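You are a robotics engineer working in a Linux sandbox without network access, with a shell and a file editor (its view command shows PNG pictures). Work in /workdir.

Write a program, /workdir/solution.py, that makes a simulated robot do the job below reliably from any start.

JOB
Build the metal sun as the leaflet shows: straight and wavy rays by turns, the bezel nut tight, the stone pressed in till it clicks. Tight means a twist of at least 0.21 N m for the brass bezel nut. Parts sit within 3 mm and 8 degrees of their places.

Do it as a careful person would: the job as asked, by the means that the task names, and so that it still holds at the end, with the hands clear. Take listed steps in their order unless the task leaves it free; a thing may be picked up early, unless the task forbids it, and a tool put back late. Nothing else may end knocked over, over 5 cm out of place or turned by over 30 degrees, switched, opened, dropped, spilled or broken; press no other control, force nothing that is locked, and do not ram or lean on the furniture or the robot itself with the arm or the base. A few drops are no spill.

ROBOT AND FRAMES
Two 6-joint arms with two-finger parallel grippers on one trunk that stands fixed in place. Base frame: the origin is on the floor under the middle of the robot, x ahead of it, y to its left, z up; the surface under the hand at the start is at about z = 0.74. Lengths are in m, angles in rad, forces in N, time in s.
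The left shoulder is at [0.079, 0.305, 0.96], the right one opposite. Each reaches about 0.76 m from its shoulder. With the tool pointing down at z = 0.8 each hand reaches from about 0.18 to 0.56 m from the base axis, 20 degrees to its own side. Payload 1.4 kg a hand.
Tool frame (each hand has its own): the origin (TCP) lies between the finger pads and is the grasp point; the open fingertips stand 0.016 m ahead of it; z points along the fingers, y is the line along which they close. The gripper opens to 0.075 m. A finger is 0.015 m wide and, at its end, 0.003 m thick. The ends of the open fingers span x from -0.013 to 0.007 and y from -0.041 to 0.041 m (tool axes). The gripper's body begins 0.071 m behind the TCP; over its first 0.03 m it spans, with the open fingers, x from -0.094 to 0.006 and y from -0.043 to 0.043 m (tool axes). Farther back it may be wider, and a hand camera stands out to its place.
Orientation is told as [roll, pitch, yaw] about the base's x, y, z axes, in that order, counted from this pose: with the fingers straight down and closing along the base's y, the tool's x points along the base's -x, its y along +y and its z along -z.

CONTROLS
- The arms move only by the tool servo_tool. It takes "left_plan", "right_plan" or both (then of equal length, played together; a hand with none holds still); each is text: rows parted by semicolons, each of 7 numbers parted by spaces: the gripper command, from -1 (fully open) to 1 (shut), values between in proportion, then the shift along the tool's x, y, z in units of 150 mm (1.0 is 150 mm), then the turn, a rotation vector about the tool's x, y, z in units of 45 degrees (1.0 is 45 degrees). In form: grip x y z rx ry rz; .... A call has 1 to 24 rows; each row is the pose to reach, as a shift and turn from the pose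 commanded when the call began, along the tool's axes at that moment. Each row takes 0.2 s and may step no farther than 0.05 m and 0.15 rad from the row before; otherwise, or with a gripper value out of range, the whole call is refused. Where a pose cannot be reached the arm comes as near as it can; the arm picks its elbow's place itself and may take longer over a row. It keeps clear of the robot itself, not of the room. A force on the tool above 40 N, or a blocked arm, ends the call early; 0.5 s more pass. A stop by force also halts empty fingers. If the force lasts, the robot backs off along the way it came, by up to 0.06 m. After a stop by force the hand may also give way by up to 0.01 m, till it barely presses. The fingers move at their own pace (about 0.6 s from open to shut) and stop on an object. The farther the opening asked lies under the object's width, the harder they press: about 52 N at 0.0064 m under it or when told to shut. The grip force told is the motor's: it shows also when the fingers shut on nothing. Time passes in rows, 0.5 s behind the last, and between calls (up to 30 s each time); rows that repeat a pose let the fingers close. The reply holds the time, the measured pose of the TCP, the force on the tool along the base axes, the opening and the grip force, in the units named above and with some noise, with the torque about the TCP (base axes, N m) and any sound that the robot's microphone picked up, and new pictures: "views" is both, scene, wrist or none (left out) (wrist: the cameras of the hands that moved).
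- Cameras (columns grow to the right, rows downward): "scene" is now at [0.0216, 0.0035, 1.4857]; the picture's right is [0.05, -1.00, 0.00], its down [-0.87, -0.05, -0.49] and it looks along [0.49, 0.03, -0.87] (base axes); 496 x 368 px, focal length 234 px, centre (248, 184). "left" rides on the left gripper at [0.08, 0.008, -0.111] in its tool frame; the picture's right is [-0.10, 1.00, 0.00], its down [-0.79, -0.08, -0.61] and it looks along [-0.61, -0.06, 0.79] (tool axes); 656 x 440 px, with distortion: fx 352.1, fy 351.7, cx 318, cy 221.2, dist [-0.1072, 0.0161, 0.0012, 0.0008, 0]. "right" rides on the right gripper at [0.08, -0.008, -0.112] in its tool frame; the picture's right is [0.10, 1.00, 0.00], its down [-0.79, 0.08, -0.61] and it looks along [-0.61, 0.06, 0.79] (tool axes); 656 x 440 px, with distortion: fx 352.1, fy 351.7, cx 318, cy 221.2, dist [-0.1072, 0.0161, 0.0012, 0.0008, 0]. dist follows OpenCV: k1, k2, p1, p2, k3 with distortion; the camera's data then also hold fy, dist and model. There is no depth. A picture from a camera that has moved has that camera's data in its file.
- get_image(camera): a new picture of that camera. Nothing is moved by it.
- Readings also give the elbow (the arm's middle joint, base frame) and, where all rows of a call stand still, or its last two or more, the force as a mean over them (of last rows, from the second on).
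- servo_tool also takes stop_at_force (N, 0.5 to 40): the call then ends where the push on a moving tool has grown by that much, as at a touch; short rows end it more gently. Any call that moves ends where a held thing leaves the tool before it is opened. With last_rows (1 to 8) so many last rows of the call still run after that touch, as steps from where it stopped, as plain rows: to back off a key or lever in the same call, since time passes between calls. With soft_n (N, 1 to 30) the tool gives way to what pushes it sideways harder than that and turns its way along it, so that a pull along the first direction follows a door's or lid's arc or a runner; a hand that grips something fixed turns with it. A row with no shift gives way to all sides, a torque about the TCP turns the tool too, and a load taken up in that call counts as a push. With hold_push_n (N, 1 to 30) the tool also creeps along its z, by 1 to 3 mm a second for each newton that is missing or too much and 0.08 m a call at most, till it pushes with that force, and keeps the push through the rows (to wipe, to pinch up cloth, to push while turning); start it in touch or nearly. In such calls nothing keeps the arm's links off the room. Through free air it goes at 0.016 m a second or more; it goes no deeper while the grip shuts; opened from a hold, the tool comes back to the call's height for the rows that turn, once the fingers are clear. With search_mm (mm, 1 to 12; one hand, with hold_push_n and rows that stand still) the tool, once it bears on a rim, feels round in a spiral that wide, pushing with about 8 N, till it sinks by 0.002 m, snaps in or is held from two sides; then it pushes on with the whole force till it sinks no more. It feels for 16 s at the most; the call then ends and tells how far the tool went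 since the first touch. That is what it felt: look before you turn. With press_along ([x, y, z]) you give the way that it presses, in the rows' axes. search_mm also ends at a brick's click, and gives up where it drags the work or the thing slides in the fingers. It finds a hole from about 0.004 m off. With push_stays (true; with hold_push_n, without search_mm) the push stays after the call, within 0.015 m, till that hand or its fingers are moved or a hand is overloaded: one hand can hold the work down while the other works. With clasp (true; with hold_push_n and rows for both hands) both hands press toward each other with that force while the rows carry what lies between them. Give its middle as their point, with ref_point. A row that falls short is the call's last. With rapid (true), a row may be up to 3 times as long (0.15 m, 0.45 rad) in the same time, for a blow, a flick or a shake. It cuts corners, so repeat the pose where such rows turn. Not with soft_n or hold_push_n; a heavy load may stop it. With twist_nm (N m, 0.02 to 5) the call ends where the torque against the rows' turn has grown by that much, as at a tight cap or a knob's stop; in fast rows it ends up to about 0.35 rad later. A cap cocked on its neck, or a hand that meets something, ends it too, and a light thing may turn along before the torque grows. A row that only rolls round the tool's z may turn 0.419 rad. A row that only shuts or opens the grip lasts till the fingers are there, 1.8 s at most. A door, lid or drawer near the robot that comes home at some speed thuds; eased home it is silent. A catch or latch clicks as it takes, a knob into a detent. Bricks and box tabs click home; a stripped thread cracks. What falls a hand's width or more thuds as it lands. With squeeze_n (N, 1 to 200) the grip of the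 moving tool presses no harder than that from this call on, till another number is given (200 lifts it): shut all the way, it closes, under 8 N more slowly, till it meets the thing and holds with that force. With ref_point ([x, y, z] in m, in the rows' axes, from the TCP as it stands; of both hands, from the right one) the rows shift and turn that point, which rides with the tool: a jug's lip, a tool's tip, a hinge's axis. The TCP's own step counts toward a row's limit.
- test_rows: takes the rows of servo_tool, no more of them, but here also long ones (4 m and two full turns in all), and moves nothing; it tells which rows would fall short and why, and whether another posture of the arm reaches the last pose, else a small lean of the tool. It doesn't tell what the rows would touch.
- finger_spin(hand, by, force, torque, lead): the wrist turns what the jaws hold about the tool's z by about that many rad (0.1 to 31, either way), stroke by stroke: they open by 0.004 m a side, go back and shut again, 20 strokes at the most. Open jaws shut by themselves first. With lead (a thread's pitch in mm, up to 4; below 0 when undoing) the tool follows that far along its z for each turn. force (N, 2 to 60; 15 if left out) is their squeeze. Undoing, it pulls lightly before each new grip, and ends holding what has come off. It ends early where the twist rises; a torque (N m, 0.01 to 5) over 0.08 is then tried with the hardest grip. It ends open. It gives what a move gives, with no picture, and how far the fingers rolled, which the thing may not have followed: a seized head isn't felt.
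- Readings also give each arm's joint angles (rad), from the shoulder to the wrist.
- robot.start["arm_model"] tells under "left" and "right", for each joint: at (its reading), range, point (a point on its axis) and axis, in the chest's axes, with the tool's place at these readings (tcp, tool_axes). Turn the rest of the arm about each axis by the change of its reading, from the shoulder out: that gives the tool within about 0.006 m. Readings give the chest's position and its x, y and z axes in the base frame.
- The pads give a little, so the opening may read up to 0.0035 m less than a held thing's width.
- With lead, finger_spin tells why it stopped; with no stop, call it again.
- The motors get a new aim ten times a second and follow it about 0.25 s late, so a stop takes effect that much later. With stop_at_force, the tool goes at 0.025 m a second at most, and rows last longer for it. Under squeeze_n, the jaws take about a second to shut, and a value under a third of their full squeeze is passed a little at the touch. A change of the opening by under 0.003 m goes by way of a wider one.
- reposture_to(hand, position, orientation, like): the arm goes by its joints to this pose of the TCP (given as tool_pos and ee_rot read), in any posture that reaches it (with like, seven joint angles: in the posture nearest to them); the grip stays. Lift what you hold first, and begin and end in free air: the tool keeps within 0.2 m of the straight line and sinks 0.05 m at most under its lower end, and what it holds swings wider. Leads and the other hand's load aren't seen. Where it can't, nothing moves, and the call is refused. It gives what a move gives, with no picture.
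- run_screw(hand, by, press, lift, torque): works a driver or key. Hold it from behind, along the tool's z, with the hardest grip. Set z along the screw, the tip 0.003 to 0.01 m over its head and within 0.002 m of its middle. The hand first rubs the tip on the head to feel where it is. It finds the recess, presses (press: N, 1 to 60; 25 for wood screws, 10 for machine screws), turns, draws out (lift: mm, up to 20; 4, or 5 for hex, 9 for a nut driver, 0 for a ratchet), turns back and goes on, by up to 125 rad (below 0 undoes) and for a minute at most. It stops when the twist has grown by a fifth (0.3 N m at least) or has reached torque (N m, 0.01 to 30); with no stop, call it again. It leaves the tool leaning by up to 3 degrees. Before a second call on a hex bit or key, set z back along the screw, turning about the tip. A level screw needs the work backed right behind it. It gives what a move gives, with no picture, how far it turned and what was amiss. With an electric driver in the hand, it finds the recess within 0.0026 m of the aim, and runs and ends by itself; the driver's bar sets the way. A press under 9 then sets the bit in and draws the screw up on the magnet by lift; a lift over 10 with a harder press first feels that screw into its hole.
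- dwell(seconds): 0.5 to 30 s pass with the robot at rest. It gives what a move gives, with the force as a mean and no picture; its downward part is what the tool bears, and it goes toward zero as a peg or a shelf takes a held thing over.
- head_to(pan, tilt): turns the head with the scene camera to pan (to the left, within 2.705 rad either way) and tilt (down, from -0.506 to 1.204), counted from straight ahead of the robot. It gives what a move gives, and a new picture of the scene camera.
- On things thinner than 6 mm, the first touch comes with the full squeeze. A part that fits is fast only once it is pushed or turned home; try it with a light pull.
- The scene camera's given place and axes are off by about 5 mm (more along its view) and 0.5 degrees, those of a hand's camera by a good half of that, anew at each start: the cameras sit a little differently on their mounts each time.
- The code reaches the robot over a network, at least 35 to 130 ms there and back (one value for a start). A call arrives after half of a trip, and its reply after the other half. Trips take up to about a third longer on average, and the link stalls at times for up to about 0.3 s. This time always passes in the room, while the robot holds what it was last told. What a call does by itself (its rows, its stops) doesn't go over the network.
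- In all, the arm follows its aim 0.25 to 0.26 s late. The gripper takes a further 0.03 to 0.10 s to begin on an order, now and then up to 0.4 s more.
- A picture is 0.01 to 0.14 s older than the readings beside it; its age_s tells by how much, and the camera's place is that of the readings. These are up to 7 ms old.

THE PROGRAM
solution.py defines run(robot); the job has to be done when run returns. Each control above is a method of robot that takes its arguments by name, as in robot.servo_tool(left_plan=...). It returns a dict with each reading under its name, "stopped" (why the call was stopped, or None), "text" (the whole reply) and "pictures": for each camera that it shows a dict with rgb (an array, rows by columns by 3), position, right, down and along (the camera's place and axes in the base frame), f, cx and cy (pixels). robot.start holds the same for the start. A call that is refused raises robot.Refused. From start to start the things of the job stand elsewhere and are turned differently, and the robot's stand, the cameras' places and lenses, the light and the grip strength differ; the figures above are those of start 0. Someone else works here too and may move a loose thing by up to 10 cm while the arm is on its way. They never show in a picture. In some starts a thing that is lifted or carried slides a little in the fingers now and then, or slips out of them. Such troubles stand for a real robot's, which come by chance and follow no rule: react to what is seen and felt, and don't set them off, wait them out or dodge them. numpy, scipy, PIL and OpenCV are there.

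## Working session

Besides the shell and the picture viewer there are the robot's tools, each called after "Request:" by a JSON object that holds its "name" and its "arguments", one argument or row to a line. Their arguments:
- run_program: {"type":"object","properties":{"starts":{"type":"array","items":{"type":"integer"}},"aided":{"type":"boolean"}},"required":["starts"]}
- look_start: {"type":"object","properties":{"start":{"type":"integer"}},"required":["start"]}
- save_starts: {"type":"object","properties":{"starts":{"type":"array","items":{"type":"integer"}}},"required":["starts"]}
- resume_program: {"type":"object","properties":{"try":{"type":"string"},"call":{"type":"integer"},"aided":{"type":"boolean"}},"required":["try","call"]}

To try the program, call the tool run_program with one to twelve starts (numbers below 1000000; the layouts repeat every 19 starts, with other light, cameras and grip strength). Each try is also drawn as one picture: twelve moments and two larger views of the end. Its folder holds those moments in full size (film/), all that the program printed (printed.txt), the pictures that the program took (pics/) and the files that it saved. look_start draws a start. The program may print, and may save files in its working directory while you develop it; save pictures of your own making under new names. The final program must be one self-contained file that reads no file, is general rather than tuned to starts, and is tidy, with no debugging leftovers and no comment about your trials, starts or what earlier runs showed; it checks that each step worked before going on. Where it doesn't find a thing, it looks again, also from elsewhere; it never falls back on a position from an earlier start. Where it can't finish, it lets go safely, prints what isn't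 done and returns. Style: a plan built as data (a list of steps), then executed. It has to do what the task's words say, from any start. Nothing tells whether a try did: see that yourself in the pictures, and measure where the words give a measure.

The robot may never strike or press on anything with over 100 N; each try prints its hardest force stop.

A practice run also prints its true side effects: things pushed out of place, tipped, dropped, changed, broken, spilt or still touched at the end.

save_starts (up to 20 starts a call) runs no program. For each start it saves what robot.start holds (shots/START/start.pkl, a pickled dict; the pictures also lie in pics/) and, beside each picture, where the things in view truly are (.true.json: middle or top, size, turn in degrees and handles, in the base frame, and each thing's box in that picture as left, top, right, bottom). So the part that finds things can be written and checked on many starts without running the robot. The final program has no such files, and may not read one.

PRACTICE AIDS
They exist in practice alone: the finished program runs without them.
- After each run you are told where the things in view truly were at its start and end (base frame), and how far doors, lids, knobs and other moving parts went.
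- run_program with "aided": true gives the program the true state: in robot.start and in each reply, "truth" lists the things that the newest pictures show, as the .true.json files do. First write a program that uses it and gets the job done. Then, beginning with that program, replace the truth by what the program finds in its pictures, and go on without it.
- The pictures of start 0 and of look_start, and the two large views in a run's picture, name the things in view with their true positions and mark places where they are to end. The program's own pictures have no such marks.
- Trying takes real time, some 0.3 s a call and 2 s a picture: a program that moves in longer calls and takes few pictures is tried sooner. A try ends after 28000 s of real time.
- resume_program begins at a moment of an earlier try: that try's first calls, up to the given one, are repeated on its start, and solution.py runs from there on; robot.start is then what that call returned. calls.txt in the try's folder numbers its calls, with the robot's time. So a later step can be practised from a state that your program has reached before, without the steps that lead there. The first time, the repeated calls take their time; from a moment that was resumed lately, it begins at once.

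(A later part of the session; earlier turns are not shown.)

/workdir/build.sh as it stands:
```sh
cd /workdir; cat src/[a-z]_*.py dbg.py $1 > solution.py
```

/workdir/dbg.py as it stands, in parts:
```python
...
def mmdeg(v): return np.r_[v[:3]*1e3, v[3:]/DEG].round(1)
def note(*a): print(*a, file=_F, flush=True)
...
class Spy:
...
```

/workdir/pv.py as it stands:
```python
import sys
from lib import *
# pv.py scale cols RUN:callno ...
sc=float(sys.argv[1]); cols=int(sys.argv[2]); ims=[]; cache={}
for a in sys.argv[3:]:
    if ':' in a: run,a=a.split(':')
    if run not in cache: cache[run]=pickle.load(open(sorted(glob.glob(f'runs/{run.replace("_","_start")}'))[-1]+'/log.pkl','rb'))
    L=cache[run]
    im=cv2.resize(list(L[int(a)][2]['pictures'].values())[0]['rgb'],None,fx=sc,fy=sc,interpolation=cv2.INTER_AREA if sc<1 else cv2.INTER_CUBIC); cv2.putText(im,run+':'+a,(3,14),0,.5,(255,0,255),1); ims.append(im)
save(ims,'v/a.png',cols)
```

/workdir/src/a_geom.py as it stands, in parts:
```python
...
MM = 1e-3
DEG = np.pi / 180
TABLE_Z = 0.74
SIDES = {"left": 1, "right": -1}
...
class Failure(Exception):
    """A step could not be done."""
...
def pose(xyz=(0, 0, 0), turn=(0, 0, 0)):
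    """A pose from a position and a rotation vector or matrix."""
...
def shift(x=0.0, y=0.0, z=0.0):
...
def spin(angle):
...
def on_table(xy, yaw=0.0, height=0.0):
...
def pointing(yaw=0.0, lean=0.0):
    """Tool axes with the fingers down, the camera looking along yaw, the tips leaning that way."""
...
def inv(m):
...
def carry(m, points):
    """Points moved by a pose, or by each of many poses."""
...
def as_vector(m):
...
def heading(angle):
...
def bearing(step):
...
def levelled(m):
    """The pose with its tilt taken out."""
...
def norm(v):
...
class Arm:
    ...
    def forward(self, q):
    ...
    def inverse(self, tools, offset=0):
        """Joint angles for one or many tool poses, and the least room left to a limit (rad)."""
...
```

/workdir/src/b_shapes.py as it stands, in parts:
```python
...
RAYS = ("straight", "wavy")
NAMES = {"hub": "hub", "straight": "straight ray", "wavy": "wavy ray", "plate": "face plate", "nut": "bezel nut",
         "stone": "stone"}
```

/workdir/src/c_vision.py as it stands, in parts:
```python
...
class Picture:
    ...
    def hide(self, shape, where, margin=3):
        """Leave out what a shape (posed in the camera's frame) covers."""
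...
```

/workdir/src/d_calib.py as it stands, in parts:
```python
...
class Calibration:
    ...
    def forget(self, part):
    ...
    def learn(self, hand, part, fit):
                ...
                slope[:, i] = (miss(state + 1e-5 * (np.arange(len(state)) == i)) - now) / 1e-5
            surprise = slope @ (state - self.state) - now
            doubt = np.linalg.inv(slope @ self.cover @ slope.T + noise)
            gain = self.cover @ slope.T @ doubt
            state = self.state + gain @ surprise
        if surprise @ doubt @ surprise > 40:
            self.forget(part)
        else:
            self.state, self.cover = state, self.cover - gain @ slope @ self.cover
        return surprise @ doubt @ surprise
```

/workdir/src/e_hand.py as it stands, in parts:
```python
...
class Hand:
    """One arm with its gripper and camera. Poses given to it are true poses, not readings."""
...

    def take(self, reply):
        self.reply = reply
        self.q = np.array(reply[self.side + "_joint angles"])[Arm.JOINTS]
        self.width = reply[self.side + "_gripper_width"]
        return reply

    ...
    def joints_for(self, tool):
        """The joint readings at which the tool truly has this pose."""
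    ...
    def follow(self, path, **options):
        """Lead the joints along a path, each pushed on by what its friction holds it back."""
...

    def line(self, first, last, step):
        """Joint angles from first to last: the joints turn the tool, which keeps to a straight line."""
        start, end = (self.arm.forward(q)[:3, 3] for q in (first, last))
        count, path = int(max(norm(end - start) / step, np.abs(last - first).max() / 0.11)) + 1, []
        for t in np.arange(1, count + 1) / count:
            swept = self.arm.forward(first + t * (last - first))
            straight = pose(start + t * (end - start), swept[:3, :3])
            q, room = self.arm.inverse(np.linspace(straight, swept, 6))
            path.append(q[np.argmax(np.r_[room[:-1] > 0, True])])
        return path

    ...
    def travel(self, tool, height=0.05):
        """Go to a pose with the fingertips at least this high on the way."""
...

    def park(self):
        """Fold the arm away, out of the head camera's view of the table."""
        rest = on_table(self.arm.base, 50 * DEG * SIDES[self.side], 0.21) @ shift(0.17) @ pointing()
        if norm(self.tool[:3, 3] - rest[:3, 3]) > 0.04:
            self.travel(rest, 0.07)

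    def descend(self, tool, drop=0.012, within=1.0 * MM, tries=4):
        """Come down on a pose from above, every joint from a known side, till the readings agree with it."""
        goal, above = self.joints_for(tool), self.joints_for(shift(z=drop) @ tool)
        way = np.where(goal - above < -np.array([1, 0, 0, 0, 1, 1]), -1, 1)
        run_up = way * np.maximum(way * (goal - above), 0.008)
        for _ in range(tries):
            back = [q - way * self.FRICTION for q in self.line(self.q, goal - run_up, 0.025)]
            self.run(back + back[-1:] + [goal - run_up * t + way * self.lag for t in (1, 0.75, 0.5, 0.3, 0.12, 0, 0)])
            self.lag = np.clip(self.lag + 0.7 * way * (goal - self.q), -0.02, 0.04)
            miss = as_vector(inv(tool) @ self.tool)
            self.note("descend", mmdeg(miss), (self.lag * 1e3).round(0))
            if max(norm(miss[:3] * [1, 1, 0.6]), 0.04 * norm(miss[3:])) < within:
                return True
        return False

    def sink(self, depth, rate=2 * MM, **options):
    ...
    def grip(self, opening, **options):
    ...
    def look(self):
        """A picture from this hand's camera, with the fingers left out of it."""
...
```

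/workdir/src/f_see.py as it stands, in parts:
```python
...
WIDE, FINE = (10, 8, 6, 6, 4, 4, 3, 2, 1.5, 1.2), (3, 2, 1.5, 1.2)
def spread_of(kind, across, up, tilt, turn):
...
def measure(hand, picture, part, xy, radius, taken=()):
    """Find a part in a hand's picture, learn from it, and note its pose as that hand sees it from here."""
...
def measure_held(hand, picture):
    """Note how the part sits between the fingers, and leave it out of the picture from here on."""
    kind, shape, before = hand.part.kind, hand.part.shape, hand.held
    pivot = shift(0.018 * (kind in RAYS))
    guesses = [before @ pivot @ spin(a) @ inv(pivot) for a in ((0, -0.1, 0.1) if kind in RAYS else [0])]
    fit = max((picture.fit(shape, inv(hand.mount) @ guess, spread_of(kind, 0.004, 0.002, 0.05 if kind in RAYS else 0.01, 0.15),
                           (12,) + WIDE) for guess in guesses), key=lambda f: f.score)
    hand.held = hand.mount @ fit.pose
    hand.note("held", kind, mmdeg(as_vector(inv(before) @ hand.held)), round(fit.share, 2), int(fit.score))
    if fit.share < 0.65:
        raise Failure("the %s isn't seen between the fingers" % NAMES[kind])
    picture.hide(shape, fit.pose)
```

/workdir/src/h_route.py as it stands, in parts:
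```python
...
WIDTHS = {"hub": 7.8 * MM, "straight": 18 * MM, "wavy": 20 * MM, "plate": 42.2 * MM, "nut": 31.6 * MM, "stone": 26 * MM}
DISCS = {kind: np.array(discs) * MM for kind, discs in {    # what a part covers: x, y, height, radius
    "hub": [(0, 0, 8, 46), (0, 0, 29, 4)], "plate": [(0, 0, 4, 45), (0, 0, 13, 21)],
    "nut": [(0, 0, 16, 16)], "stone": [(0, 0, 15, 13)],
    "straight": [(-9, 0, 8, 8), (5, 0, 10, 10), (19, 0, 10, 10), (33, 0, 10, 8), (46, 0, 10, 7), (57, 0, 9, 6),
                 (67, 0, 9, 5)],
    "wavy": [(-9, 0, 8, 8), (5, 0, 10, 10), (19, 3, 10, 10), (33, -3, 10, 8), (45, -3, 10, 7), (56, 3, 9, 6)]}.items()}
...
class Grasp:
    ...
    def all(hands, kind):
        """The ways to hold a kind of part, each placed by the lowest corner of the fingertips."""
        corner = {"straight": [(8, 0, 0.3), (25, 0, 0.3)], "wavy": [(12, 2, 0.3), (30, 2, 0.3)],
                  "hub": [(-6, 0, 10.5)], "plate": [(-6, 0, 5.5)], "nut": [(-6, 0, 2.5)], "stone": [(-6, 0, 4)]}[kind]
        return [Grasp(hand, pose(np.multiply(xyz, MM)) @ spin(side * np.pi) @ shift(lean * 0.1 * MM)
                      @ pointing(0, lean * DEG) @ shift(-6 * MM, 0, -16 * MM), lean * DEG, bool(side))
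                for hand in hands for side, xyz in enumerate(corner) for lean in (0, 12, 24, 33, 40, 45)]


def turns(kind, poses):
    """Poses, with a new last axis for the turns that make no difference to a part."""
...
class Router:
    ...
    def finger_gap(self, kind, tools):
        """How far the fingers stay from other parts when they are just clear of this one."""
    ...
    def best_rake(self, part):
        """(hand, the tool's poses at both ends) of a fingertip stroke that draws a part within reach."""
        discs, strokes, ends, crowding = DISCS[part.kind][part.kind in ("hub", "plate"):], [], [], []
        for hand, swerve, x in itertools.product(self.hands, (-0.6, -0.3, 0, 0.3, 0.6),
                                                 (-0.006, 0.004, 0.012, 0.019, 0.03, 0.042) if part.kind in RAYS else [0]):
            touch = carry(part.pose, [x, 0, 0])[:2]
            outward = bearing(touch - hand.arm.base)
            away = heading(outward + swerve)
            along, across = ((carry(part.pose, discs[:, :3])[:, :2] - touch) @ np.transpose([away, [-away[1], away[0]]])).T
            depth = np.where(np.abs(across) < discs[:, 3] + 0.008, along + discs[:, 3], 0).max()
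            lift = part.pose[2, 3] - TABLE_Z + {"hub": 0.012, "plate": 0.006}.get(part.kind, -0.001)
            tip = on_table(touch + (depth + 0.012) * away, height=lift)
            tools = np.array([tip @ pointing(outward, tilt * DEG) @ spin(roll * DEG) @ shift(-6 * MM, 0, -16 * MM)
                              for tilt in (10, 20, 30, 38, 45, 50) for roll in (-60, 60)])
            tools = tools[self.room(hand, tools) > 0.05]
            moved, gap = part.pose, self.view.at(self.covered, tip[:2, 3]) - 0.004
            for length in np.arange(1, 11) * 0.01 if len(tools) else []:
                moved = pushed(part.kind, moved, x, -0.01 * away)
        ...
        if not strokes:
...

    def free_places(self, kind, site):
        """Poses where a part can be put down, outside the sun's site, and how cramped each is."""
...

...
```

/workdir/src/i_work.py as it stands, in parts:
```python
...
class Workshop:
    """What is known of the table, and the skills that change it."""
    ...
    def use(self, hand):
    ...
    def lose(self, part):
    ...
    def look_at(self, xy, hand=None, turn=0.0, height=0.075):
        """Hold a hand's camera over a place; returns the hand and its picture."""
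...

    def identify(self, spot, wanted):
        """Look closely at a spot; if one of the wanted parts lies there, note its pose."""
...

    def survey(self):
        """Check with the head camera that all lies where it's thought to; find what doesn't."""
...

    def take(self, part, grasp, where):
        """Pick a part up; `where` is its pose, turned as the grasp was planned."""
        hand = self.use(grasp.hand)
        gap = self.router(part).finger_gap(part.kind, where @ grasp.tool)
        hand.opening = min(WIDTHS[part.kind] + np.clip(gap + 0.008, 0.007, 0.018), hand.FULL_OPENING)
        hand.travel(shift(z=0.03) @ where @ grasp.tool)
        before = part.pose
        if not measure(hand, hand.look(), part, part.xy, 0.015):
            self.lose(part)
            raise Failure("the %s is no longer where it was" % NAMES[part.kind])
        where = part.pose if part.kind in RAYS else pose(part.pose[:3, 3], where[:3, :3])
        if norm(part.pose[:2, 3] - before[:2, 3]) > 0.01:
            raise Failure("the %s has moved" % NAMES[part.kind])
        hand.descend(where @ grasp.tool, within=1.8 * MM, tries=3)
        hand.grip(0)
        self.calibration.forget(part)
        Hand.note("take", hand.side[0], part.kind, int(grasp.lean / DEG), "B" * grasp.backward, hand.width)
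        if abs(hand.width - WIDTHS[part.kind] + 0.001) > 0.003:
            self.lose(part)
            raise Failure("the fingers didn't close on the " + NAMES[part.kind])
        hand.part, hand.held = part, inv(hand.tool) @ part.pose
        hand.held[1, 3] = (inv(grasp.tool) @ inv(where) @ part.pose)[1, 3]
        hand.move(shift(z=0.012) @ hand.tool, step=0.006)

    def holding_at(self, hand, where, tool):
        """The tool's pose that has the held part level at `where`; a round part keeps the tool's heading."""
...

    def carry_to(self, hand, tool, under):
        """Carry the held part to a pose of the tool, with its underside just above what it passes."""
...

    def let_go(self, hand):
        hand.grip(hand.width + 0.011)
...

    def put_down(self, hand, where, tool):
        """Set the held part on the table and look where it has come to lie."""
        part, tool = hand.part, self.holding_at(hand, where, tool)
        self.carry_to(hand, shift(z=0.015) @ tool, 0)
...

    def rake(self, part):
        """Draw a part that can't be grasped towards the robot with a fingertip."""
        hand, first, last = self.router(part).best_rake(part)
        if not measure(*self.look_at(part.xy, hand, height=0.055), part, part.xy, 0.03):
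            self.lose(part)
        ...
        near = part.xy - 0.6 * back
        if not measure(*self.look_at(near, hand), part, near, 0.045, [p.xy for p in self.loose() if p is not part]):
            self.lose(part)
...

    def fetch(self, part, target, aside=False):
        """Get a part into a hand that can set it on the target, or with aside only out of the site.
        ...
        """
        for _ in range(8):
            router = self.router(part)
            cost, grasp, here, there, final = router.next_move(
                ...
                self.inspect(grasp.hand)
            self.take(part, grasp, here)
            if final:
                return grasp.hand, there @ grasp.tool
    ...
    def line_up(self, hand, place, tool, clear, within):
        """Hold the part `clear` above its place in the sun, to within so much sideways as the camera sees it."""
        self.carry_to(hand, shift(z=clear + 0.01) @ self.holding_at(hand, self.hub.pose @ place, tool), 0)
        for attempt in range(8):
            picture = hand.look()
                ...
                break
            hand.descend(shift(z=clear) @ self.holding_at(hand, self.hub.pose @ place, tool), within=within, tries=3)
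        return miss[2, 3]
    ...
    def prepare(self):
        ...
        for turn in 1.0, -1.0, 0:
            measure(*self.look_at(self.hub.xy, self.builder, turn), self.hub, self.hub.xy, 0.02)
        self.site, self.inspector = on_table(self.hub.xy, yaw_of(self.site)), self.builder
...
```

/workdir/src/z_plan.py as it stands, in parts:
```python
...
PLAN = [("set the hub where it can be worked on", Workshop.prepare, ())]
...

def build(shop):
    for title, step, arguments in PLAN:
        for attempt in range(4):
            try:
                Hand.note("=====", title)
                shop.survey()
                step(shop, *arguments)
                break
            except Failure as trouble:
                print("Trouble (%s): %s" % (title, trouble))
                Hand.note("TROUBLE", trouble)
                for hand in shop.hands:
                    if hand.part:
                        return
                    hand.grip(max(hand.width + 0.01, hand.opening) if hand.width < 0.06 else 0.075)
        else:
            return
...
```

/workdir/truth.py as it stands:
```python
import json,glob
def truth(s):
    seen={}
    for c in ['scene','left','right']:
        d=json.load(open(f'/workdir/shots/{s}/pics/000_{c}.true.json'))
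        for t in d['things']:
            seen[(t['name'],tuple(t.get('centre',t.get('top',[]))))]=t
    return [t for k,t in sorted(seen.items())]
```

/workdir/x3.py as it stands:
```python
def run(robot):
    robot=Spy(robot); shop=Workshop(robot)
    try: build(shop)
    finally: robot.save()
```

View /workdir/v/a.png

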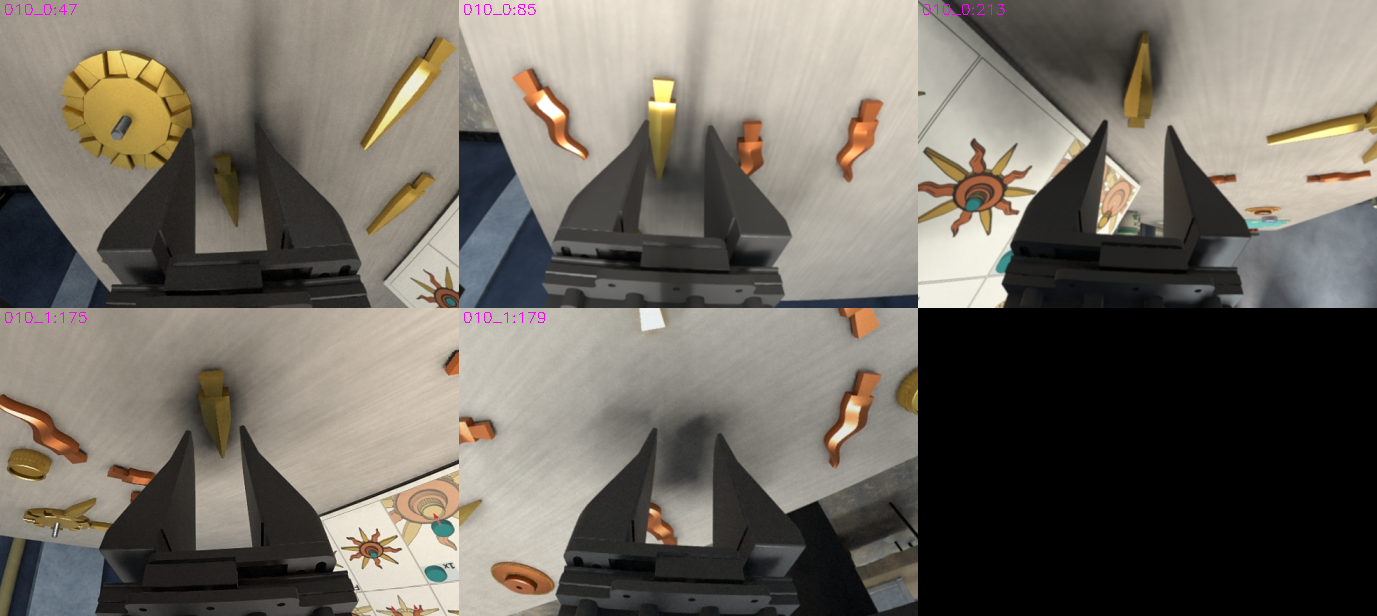

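```bash
cd /workdir && cat > x4.py <<'E'
def run(robot):
    robot=Spy(robot); shop=Workshop(robot); rng=np.random.default_rng(1); out=[]
    V=[(8,(1,.75,.5,.3,.12,0,0)),(20,(1,.75,.5,.3,.12,0,0)),(20,(1,.5,0,0)),(35,(1,.75,.5,.25,0,0)),(20,(1,0,0)),(35,(1,.6,.3,.12,0,0)),(12,(1,0,0))]
    for hand in shop.hands:
        shop.use(hand); sg=SIDES[hand.side]
        for k,(x,y,yaw,lean) in enumerate([(.36,.1,-1.9,0),(.45,.15,.8,0),(.55,.25,0,20),(.36,.25,1.2,0)]):
            base=on_table((x,sg*y),sg*yaw,.085)@pointing(0,lean*DEG)
            hand.travel(base)
            for v,(ru,prof) in enumerate(V):
                for t in range(6):
                    tool=shift(*rng.normal(0,.001,3))@base
                    goal,above=hand.joints_for(tool),hand.joints_for(shift(z=.012)@tool)
                    way=np.where(goal-above<-np.array([1,0,0,0,1,1]),-1,1)
                    run_up=way*np.maximum(way*(goal-above),ru*1e-3*np.array([.6,1,1,1,1,1]))
                    back=[q-way*hand.FRICTION*1.5 for q in hand.line(hand.q,goal-run_up,.025)]
                    hand.run(back+back[-1:]+[goal-run_up*s+way*hand.FRICTION for s in prof])
                    out.append((hand.side,k,v,way,way*(goal-hand.q),as_vector(inv(tool)@hand.tool)))
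    _pk.dump(out,open('out.pkl','wb'))
E
sh build.sh x4.py
```

```text
(no output)
```

Request:
{"name": "run_program", "arguments": {
  "starts": [0,5],
  "aided": true
}}

```text
start 0: the program ran to its end; ended at 731 s after 347 calls; force stops 0; side effects: none; picture: runs/011_start0/film.png
truly, at the start (base frame, m): sun hub middle [0.376, -0.014, 0.754], turned -94.0 degrees; straight brass ray middle [0.403, 0.302, 0.745], turned 90.0 degrees; wavy copper ray middle [0.457, -0.265, 0.745], turned -83.0 degrees; straight brass ray middle [0.385, -0.243, 0.745], turned -91.0 degrees; wavy copper ray middle [0.41, 0.126, 0.745], turned -173.0 degrees; straight brass ray middle [0.57, -0.011, 0.745], turned -114.0 degrees; wavy copper ray middle [0.306, -0.234, 0.745], turned -67.0 degrees; straight brass ray middle [0.61, -0.128, 0.745], turned -112.0 degrees; wavy copper ray middle [0.585, 0.107, 0.745], turned 6.0 degrees; straight brass ray middle [0.454, -0.023, 0.745], turned -88.0 degrees; wavy copper ray middle [0.379, -0.143, 0.745], turned 29.0 degrees; copper face plate middle [0.467, 0.47, 0.747], turned 27.0 degrees; brass bezel nut middle [0.447, -0.344, 0.748], turned -73.0 degrees; turquoise centre stone middle [0.395, -0.454, 0.748], turned 55.0 degrees; polish tin middle [0.42, 0.675, 0.748], turned -98.0 degrees
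truly, at the end (base frame, m): sun hub middle [0.376, -0.014, 0.754], turned -94.0 degrees; straight brass ray middle [0.403, 0.302, 0.745], turned 90.0 degrees; wavy copper ray middle [0.457, -0.265, 0.745], turned -83.0 degrees; straight brass ray middle [0.385, -0.243, 0.745], turned -91.0 degrees; wavy copper ray middle [0.34, 0.182, 0.745], turned -145.0 degrees; straight brass ray middle [0.57, -0.011, 0.745], turned -114.0 degrees; wavy copper ray middle [0.306, -0.234, 0.745], turned -67.0 degrees; straight brass ray middle [0.61, -0.128, 0.745], turned -112.0 degrees; wavy copper ray middle [0.585, 0.107, 0.745], turned 6.0 degrees; straight brass ray middle [0.454, -0.023, 0.745], turned -88.0 degrees; wavy copper ray middle [0.379, -0.143, 0.745], turned 29.0 degrees; copper face plate middle [0.467, 0.47, 0.747], turned 27.0 degrees; brass bezel nut middle [0.447, -0.344, 0.748], turned -73.0 degrees; turquoise centre stone middle [0.395, -0.454, 0.748], turned 55.0 degrees; polish tin middle [0.42, 0.675, 0.748], turned -98.0 degrees; leaflet middle [0.771, -0.097, 0.873], turned -95.0 degrees

start 5: the program ran to its end; ended at 744 s after 347 calls; force stops 0; side effects: none; picture: runs/011_start5/film.png
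truly, at the start (base frame, m): sun hub middle [0.591, 0.013, 0.754], turned -148.0 degrees; straight brass ray middle [0.419, 0.306, 0.745], turned 99.0 degrees; wavy copper ray middle [0.565, -0.117, 0.745], turned -105.0 degrees; straight brass ray middle [0.352, -0.128, 0.745], turned -109.0 degrees; wavy copper ray middle [0.406, 0.144, 0.745], turned 11.0 degrees; straight brass ray middle [0.539, 0.296, 0.745], turned 97.0 degrees; wavy copper ray middle [0.432, -0.036, 0.745], turned 18.0 degrees; straight brass ray middle [0.617, -0.181, 0.745], turned 83.0 degrees; wavy copper ray middle [0.646, 0.267, 0.745], turned 178.0 degrees; straight brass ray middle [0.449, 0.043, 0.745], turned -20.0 degrees; wavy copper ray middle [0.423, -0.135, 0.745], turned -85.0 degrees; copper face plate middle [0.493, 0.493, 0.747], turned 2.0 degrees; brass bezel nut middle [0.611, -0.292, 0.748], turned -17.0 degrees; turquoise centre stone middle [0.488, -0.186, 0.748], turned 118.0 degrees
truly, at the end (base frame, m): sun hub middle [0.591, 0.013, 0.754], turned -148.0 degrees; straight brass ray middle [0.419, 0.306, 0.745], turned 99.0 degrees; wavy copper ray middle [0.565, -0.117, 0.745], turned -105.0 degrees; straight brass ray middle [0.352, -0.128, 0.745], turned -109.0 degrees; wavy copper ray middle [0.406, 0.144, 0.745], turned 11.0 degrees; straight brass ray middle [0.539, 0.296, 0.745], turned 97.0 degrees; wavy copper ray middle [0.432, -0.036, 0.745], turned 18.0 degrees; straight brass ray middle [0.617, -0.181, 0.745], turned 83.0 degrees; wavy copper ray middle [0.646, 0.267, 0.745], turned 178.0 degrees; straight brass ray middle [0.449, 0.043, 0.745], turned -20.0 degrees; wavy copper ray middle [0.423, -0.135, 0.745], turned -85.0 degrees; copper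 face plate middle [0.493, 0.493, 0.747], turned 2.0 degrees; brass bezel nut middle [0.611, -0.292, 0.748], turned -17.0 degrees; turquoise centre stone middle [0.488, -0.186, 0.748], turned 118.0 degrees
```

```bash
cd /workdir && cat > ta.py <<'E'
from lib import *
O=[(r,)+o for r in (0,5) for o in pickle.load(open(f'runs/011_start{r}/out.pkl','rb'))]
for v in range(7):
    S=[];M=[];P=[]
    for r in (0,5):
      for side in SIDES:
        for k in range(4):
            a=[o for o in O if o[0]==r and o[1]==side and o[2]==k and o[3]==v]
            e=np.array([o[5] for o in a])*1e3; p=np.array([o[6] for o in a])*1e3
            S.append(e.var(0,ddof=1)); M.append(e.mean(0)); P.append(p.var(0,ddof=1))
    print(v,'sd',np.sqrt(np.mean(S,0)).round(1),'mean',np.mean(M,0).round(1),'sd of means',np.std(M,0).round(1),'pos sd',np.sqrt(np.mean(P,0))[:3].round(2))
E
python ta.py
```

```text
0 sd [1.3 2.3 3.7 3.7 2.1 2.1] mean [-0.4 -0.1 -2.8 -1.3  1.9  0.7] sd of means [1.2 2.1 1.6 2.3 1.5 1.3] pos sd [0.61 0.53 0.6 ]
1 sd [1.8 2.5 3.7 3.7 2.6 2.9] mean [ 0.9  0.2 -4.5 -2.8  2.7  0.8] sd of means [1.5 2.5 1.7 2.  1.7 1.5] pos sd [0.71 0.52 0.95]
2 sd [1.8 3.  4.2 3.5 2.6 2.5] mean [ 0.9  0.2 -4.1 -2.7  1.9  1. ] sd of means [1.4 3.2 2.  2.4 1.8 1. ] pos sd [0.57 0.54 0.68]
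3 sd [1.4 2.5 3.7 3.3 2.2 2.4] mean [ 0.5  0.8 -5.8 -4.5  2.7  0.5] sd of means [1.4 2.8 1.8 2.1 1.8 1.2] pos sd [0.52 0.6  0.67]
4 sd [1.6 3.5 5.6 4.2 1.9 2.2] mean [ 1.   1.1 -2.4 -4.   1.3 -0.1] sd of means [1.4 3.7 2.5 2.3 1.7 1.4] pos sd [0.87 0.64 0.93]
5 sd [1.5 2.6 3.3 3.  2.2 2.8] mean [ 0.2  0.8 -6.2 -5.4  2.6  0.4] sd of means [1.4 2.5 1.9 2.2 1.8 1.8] pos sd [0.54 0.63 0.75]
6 sd [1.8 2.9 4.1 3.1 2.1 2.6] mean [ 0.6  2.1 -3.6 -4.3  1.9  0.3] sd of means [1.2 3.4 2.9 2.6 1.6 1.6] pos sd [0.8  0.7  0.88]
```

```bash
cd /workdir && cat > sub.py <<'E'
def sub(f,a,b):
    f='/workdir/src/'+f if '/' not in f else f
    s=open(f).read(); assert s.count(a)==1,(f,a,s.count(a)); open(f,'w').write(s.replace(a,b))
def between(f,a,z,b):
    """replace from the start of a up to (not including) z"""
    f='/workdir/src/'+f if '/' not in f else f
    s=open(f).read(); assert s.count(a)==1,(f,a,s.count(a)); i=s.index(a); j=s.index(z,i+1) if z else len(s)
    open(f,'w').write(s[:i]+b+s[j:])
E
python - <<'E'
from sub import *
between('e_hand.py','    def line(self','    def park(','''    def line(self, first, last, step, bow=0.0):
        """Joint angles from first to last: the joints turn the tool, which keeps to a straight or bowed line."""
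        start, end = (self.arm.forward(q)[:3, 3] for q in (first, last))
        aside = bow * np.r_[heading(bearing(end - start) + np.pi / 2), 0]
        count, path = int(max((norm(end - start) + 2 * abs(bow)) / step, np.abs(last - first).max() / 0.11)) + 1, []
        for t in np.arange(1, count + 1) / count:
            swept = self.arm.forward(first + t * (last - first))
            wanted = pose(start + t * (end - start) + aside * np.sin(np.pi * t), swept[:3, :3])
            q, room = self.arm.inverse(np.linspace(wanted, swept, 9))
            path.append(q[np.argmax(np.r_[room[:-1] > 0, True])])
        return path

    def move(self, *tools, step=0.036):
        """Go through these poses, to within a few millimetres."""
        path = [self.q]
        for tool in tools:
            path += self.line(path[-1], self.joints_for(tool), step)
        self.follow(path[1:])

    def way_to(self, tool, height, bow=0.0):
        """The joints' path to a pose, with the fingertips at least this high on the way."""
        start, end = (shift(z=max(TABLE_Z + height - carry(m, [0, 0, 0.016])[2], 0)) @ m for m in (self.tool, tool))
        path = [self.q]
        if start[2, 3] > self.tool[2, 3] + 0.004 and self.room(start) > 0.02:
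            path += self.line(path[-1], self.joints_for(start), 0.02)
        path += self.line(path[-1], self.joints_for(end), 0.036, bow)
        if end[2, 3] > tool[2, 3]:
            path += self.line(path[-1], self.joints_for(tool), 0.02)
        return path[1:]

    def travel(self, tool, height=0.05):
        self.follow(self.way_to(tool, height))

''')
between('e_hand.py','            back = [q - way','                return True','''            back = [q - 1.5 * way * self.FRICTION for q in self.line(self.q, goal - run_up, 0.025)]
            self.run(back + back[-1:] + [goal - run_up * t + way * self.lag for t in (1, 0.75, 0.5, 0.3, 0.12, 0, 0)])
            self.lag = np.clip(self.lag + 0.25 * way * (goal - self.q), 0, 0.03)
            miss = as_vector(inv(shift(*tool[:3, 3])) @ self.tool @ inv(pose(turn=tool[:3, :3])))
            self.note("descend", mmdeg(miss), (self.lag * 1e3).round(0))
            if max(norm(miss[:2]), 0.5 * abs(miss[2]), 0.03 * norm(miss[3:])) < within:
''')
sub('e_hand.py','''                return True
        return False
''','''                return
''')
sub('e_hand.py','within=1.0 * MM, tries=4','within=1.0 * MM, tries=5')
sub('d_calib.py','''        else:
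            self.state, self.cover =''','''        else:
            for other, at in self.slots.items():
                if isinstance(other, Part) and other.pose is not None:
                    other.pose = shift(*(state - self.state)[at][:2]) @ other.pose
            self.state, self.cover =''')
between('f_see.py','    pivot = shift(','    picture.hide(shape, fit.pose)','''    spread = spread_of(kind, 0.004, 0.003, 0.06 if kind in RAYS else 0.015, 0.15)
    fit = picture.fit(shape, inv(hand.mount) @ before, spread, WIDE)
    if fit.share < 0.8:
        pivot = shift(0.02 * (kind in RAYS))
        for angle, x, z in itertools.product(np.arange(-3, 4) * 0.13 if kind in RAYS else [0], (0, -0.006, 0.006), (0, 0.005)):
            guess = shift(x, 0, z) @ before @ pivot @ spin(angle) @ inv(pivot)
            fit = max(fit, picture.fit(shape, inv(hand.mount) @ guess, spread, WIDE), key=lambda f: f.score)
    hand.note("held", kind, mmdeg(as_vector(inv(before) @ hand.mount @ fit.pose)), round(fit.share, 2), int(fit.score))
    if fit.share < 0.45:
        raise Failure("the %s isn't seen between the fingers" % NAMES[kind])
    hand.held = hand.mount @ fit.pose
''')
sub('h_route.py','shift(lean * 0.1 * MM)','shift(lean * 0.18 * MM)')
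sub('h_route.py','[(12, 2, 0.3), (30, 2, 0.3)]','[(12.5, 2, 0.3), (30, 2, 0.3)]')
sub('h_route.py','''    def free_places(''','''    def carrying_way(self, hand, tool):
        """The joints' path for a held part: round other parts where it can be, else just above them."""
        discs, options = DISCS[hand.part.kind], []
        depth = (carry(tool, [0, 0, 0.016]) - (tool @ hand.held)[:3, 3])[2]
        for bow in 0, 0.05, -0.05, 0.1, -0.1, 0.15, -0.15, 0.2, -0.2:
            path = hand.way_to(tool, 0.015 + depth, bow)
            tools = np.array([hand.calibration.tool(hand, q) for q in path])
            points, steps = carry(tools @ hand.held, discs[:, :3])[..., :2], norm(np.diff(tools[:, :3, 3], axis=0))
            gaps = (norm(points[..., None, :] - self.discs[:, :2]) - discs[:, 3:]).min(1) - self.discs[:, 3]
            height = self.discs[gaps.min(0) < 0.03, 2].max(initial=TABLE_Z + 0.004) + 0.011 - TABLE_Z
            unsafe = (self.room(hand, tools) <= 0).sum() + (self.view.at(self.view.room, points) < discs[:, 3] + 0.02).sum()
            cost = steps @ (1 + 6 * (gaps[1:] < 0).any(1)) + abs(bow) / 2 + unsafe
            options.append((cost, height + depth, bow))
        return hand.way_to(tool, *min(options)[1:])

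    def free_places(''')
between('i_work.py','    def take(self','    def holding_at','''    def take(self, part, grasp, where):
        """Pick a part up, unless it's no longer as planned for; `where` is its pose, turned to suit the grasp."""
        hand, router = self.use(grasp.hand), self.router(part)
        gap = router.finger_gap(part.kind, where @ grasp.tool)
        hand.opening = min(WIDTHS[part.kind] + np.clip(gap + 0.008, 0.007, 0.018), hand.FULL_OPENING)
        hand.travel(shift(z=0.03) @ where @ grasp.tool)
        self.measure(hand, hand.look(), part, part.xy, 0.04)
        planned, where = where, part.pose if part.kind in RAYS else pose(part.pose[:3, 3], where[:3, :3])
        change = as_vector(inv(planned) @ where)
        if norm(change[:2]) > 0.012 or abs(change[5]) > 0.15 or hand.room(where @ grasp.tool) < 0.02:
            return False
        hand.descend(where @ grasp.tool, within=1.3 * MM, tries=3)
        hand.grip(0)
        self.calibration.forget(part)
        Hand.note("take", hand.side[0], part.kind, int(grasp.lean / DEG), "B" * grasp.backward, hand.width)
        if abs(hand.width - WIDTHS[part.kind] + 0.0015) > 0.003:
            self.lose(part)
            raise Failure("the fingers didn't close on the " + NAMES[part.kind])
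        hand.part, hand.held = part, inv(hand.tool) @ part.pose
        hand.held[1, 3] = (inv(grasp.tool) @ inv(where) @ part.pose)[1, 3]
        hand.move(shift(z=0.012) @ hand.tool, step=0.006)
        return True

''')
between('i_work.py','    def carry_to(','    def let_go','''    def carry_to(self, hand, tool):
        hand.follow(self.router(hand.part).carrying_way(hand, tool))

''')
between('i_work.py','        part, tool = hand.part, self.holding_at','    def rake(','''        part = hand.part
        self.carry_to(hand, shift(z=0.015) @ self.holding_at(hand, where, tool))
        hand.move(shift(z=-0.003) @ self.holding_at(hand, where, tool), step=0.004)
        part.pose = levelled(hand.tool @ hand.held)
        self.let_go(hand)
        self.measure(hand, hand.look(), part, part.xy, 0.025)

    def put_away(self, hand):
        """Set the held part down at the handiest free place."""
        kind, router = hand.part.kind, self.router(hand.part)
        places, cramped = router.free_places(kind, self.site[:2, 3])
        places = turns(kind, places)
        costs = router.costs(Grasp(hand, inv(hand.held), 0, False), kind, places) + cramped[:, None]
        costs += 10 * norm(places[..., :2, 3] - hand.tool[:2, 3])
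        where = places[np.unravel_index(costs.argmin(), costs.shape)]
        self.put_down(hand, where, where @ inv(hand.held))

    def recover(self):
        """Get the hands empty and clear of the table after a step has failed."""
        for hand in self.hands:
            if hand.part:
                hand.grip(0)
                if hand.width > 0.6 * WIDTHS[hand.part.kind]:
                    self.put_away(hand)
                else:
                    self.lose(hand.part)
            if hand.opening == 0:
                self.let_go(hand)

''')
between('i_work.py','        if not measure(*self.look_at(part.xy, hand, height=0.055)','        hand, first, last = self.router(part).best_rake(part)\n        Hand','''        self.measure(*self.look_at(part.xy, hand, height=0.055), part, part.xy, 0.04)
''')
between('i_work.py','        if not measure(*self.look_at(near, hand)','    def fetch(','''        self.measure(*self.look_at(near, hand), part, near, 0.05)

''')
sub('i_work.py','''            self.take(part, grasp, here)
''','''            if not self.take(part, grasp, here):
                continue
''')
sub('i_work.py','for _ in range(8):\n            router = self.router(part)','for _ in range(10):\n            router = self.router(part)')
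sub('i_work.py',', tool), 0)\n        for attempt',', tool))\n        for attempt')
sub('i_work.py','within=within, tries=3)','within=within)')
sub('i_work.py','''    def identify(self''','''    def measure(self, hand, picture, part, xy, radius):
        """Measure a part where it should be; if it isn't there, it has to be sought anew."""
        if not measure(hand, picture, part, xy, radius, [p.xy for p in self.parts if p.pose is not None and p is not part]):
            self.lose(part)
            raise Failure("the %s isn't where it should be" % NAMES[part.kind])

    def identify(self''')
sub('i_work.py','            measure(*self.look_at(self.hub.xy, self.builder, turn), self.hub, self.hub.xy, 0.02)','            self.measure(*self.look_at(self.hub.xy, self.builder, turn), self.hub, self.hub.xy, 0.02)')
between('z_plan.py','def build(',None,'''def build(shop):
    for title, step, arguments in PLAN:
        for attempt in range(6):
            try:
                Hand.note("=====", title, len(shop.robot.log))
                shop.recover()
                shop.survey()
                step(shop, *arguments)
                break
            except Failure as trouble:
                print("Trouble (%s): %s" % (title, trouble))
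                Hand.note("TROUBLE", trouble)
        else:
            return
    shop.use(None)
''')
E
cat t4b.py
```

```text
from t4 import *
for s in range(19):
    hands,parts,V=world(s); out=[]
    for p in parts:
        Rt=Router(hands,V,[o for o in parts if o is not p])
        if np.isinf(Rt.taking_cost(p.kind,p.pose)):
            t0=time.time()
            try:
                h,a,b=Rt.best_rake(p); d=(b-a)[:2,3]; out.append('%s r%.2f %s tilt%d len%d dir%d |'%(p.kind[:3],norm(p.xy-h.arm.base),h.side[0],np.arccos(-a[2,2])/DEG+.5,norm(d)*1e3,wrap(bearing(-d)-bearing(p.xy-h.arm.base))/DEG))
            except Failure as e: out.append(str(e))
    print(s,*out)
```

```bash
cd /workdir && sed -n 1,30p t4.py | cut -c1-220; grep -E 'plate|rake' runs/010_start8/dbg.txt | head; python pv.py 1.3 2 010_8:3 $(grep -B1 'plate \[' runs/010_start8/dbg.txt | head -1 | cut -d' ' -f3); python t4b.py
```

```text
from lib import *
from truth import truth
import sys
class R: pass
EDGE={0:(.243,-.543),1:(.345,-.561),2:(.24,-.477),3:(.3,-.402),4:(.252,-.591),5:(.303,-.435),6:(.252,-.486),7:(.366,-.45),8:(.318,-.393),9:(.306,-.549),10:(.306,-.504),11:(.201,-.543),12:(.303,-.39),13:(.354,-.597),14:(.
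def world(s):
    r=R(); r.start=pickle.load(open(f'shots/{s}/start.pkl','rb')); cal=Calibration(); hands=[Hand(r,h,cal) for h in SIDES]
    T=truth(s); parts=[Part(KIND[t['name']],true_pose(t),True) for t in T if t['name'] in KIND]
    V=TableView.__new__(TableView); V.near,V.right=EDGE[s]; lf=[t for t in T if t['name']=='leaflet']
    c,yw=(lf[0]['centre'],(lf[0]['yaw']+90)*DEG) if lf else ((.8,0),0)
    X,Y=np.meshgrid(V.X-c[0],V.Y-c[1]); u=X*np.cos(yw)+Y*np.sin(yw)+.0965; v=-X*np.sin(yw)+Y*np.cos(yw); leaf=(u>0)&(np.abs(v)<.235)
    V.leeway=np.where(leaf,-u,ndimage.distance_transform_edt(~leaf)*V.CELL); V.room=ndimage.distance_transform_edt((V.X>V.near+.012)&(V.Y[:,None]>V.right+.012)&~leaf)*V.CELL
    return hands,parts,V
if __name__=='__main__':
  for s in range(19):
    hands,parts,V=world(s); t0=time.time()
    hub=[p for p in parts if p.kind=='hub']
    if not hub: print(s,'no hub'); continue
    hub=hub[0]; rest=[p for p in parts if p is not hub]
    site,b=Router(hands,V,[]).choose_site(hub,rest); out=[]; t1=time.time()
    def router(p): return Router(hands,V,[o for o in parts if o is not p])
    def go(p,target,aside=False):
        txt=p.kind[:2]+':'
        for i in range(4):
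            Rt=router(p); c,g,a,z,fin=Rt.next_move(p,Rt.goal(p.kind,target,b),site[:2,3],aside)
            if np.isinf(c):
                h=min(hands,key=lambda h:norm(p.xy-h.arm.base)); d=p.xy-h.arm.base
                if norm(d)<.5: txt+='STUCK'; break
                txt+='[RAKE %.2f %d]'%(norm(d),wrap(yaw_of(p.pose)-np.arctan2(d[1],d[0]),np.pi)/DEG); p.pose=shift(*(-.05*d/norm(d)))@p.pose; continue
            txt+=g.hand.side[0]+('B' if g.backward else '')+('%d'%round(g.lean/DEG) if g.lean else ''); p.pose=z
measure l plate [735.4 456.7 740.3   0.1  -0.2   0.1] 0.86 0
rake r wavy [609. -68. 754.] [ 519. -105.  754.] 29.99999999999999
TROUBLE the face plate lies out of reach
TROUBLE the face plate lies out of reach
TROUBLE the face plate lies out of reach
TROUBLE the face plate lies out of reach
0
1 str r0.63 r tilt38 len117 dir1 | wav r0.58 r tilt30 len97 dir18 | the wavy ray lies out of reach
2 wav r0.57 l tilt30 len78 dir0 |
3 wav r0.57 l tilt30 len88 dir0 |
4 wav r0.65 r tilt45 len118 dir-1 |
5 str r0.57 r tilt20 len78 dir-1 |
6
7 wav r0.59 r tilt30 len107 dir16 |
8 pla r0.68 l tilt50 len118 dir-34 | wav r0.58 r tilt30 len98 dir0 |
9 str r0.65 r tilt45 len118 dir33 |
10 wav r0.55 r tilt20 len37 dir0 |
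11
12 wav r0.59 l tilt30 len58 dir1 | wav r0.65 r tilt45 len118 dir1 |
13 str r0.55 l tilt20 len37 dir0 | str r0.65 r tilt45 len97 dir15 | wav r0.53 r tilt20 len67 dir3 |
14 str r0.63 l tilt38 len117 dir16 | wav r0.63 r tilt38 len118 dir0 | the wavy ray lies out of reach
15
16
17 wav r0.59 r tilt30 len98 dir0 |
18 str r0.59 r tilt30 len97 dir-1 | wav r0.55 r tilt20 len78 dir0 | wav r0.58 l tilt30 len97 dir1 |
```

View /workdir/v/a.png

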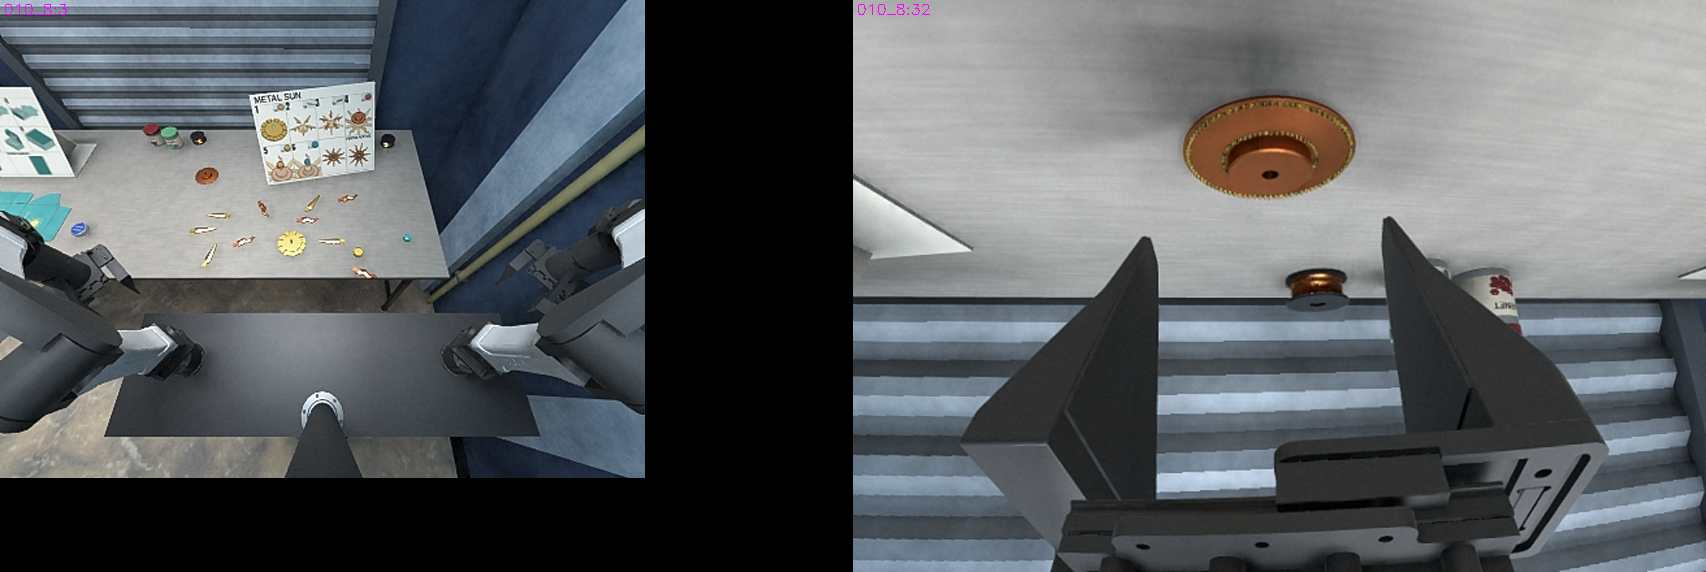

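```bash
cd /workdir && python - <<'E'
from sub import *
sub('h_route.py','(10, 20, 30, 38, 45, 50)','(10, 20, 30, 38, 45, 50, 55)')
E
python t4b.py | grep -E '^(1|8|14) '; sh build.sh x3.py; python -m py_compile solution.py
```

```text
1 str r0.63 r tilt38 len117 dir1 | wav r0.58 r tilt30 len97 dir18 | the wavy ray lies out of reach
8 pla r0.68 l tilt55 len117 dir0 | wav r0.58 r tilt30 len98 dir0 |
14 str r0.63 l tilt38 len117 dir16 | wav r0.63 r tilt38 len118 dir0 | the wavy ray lies out of reach
```

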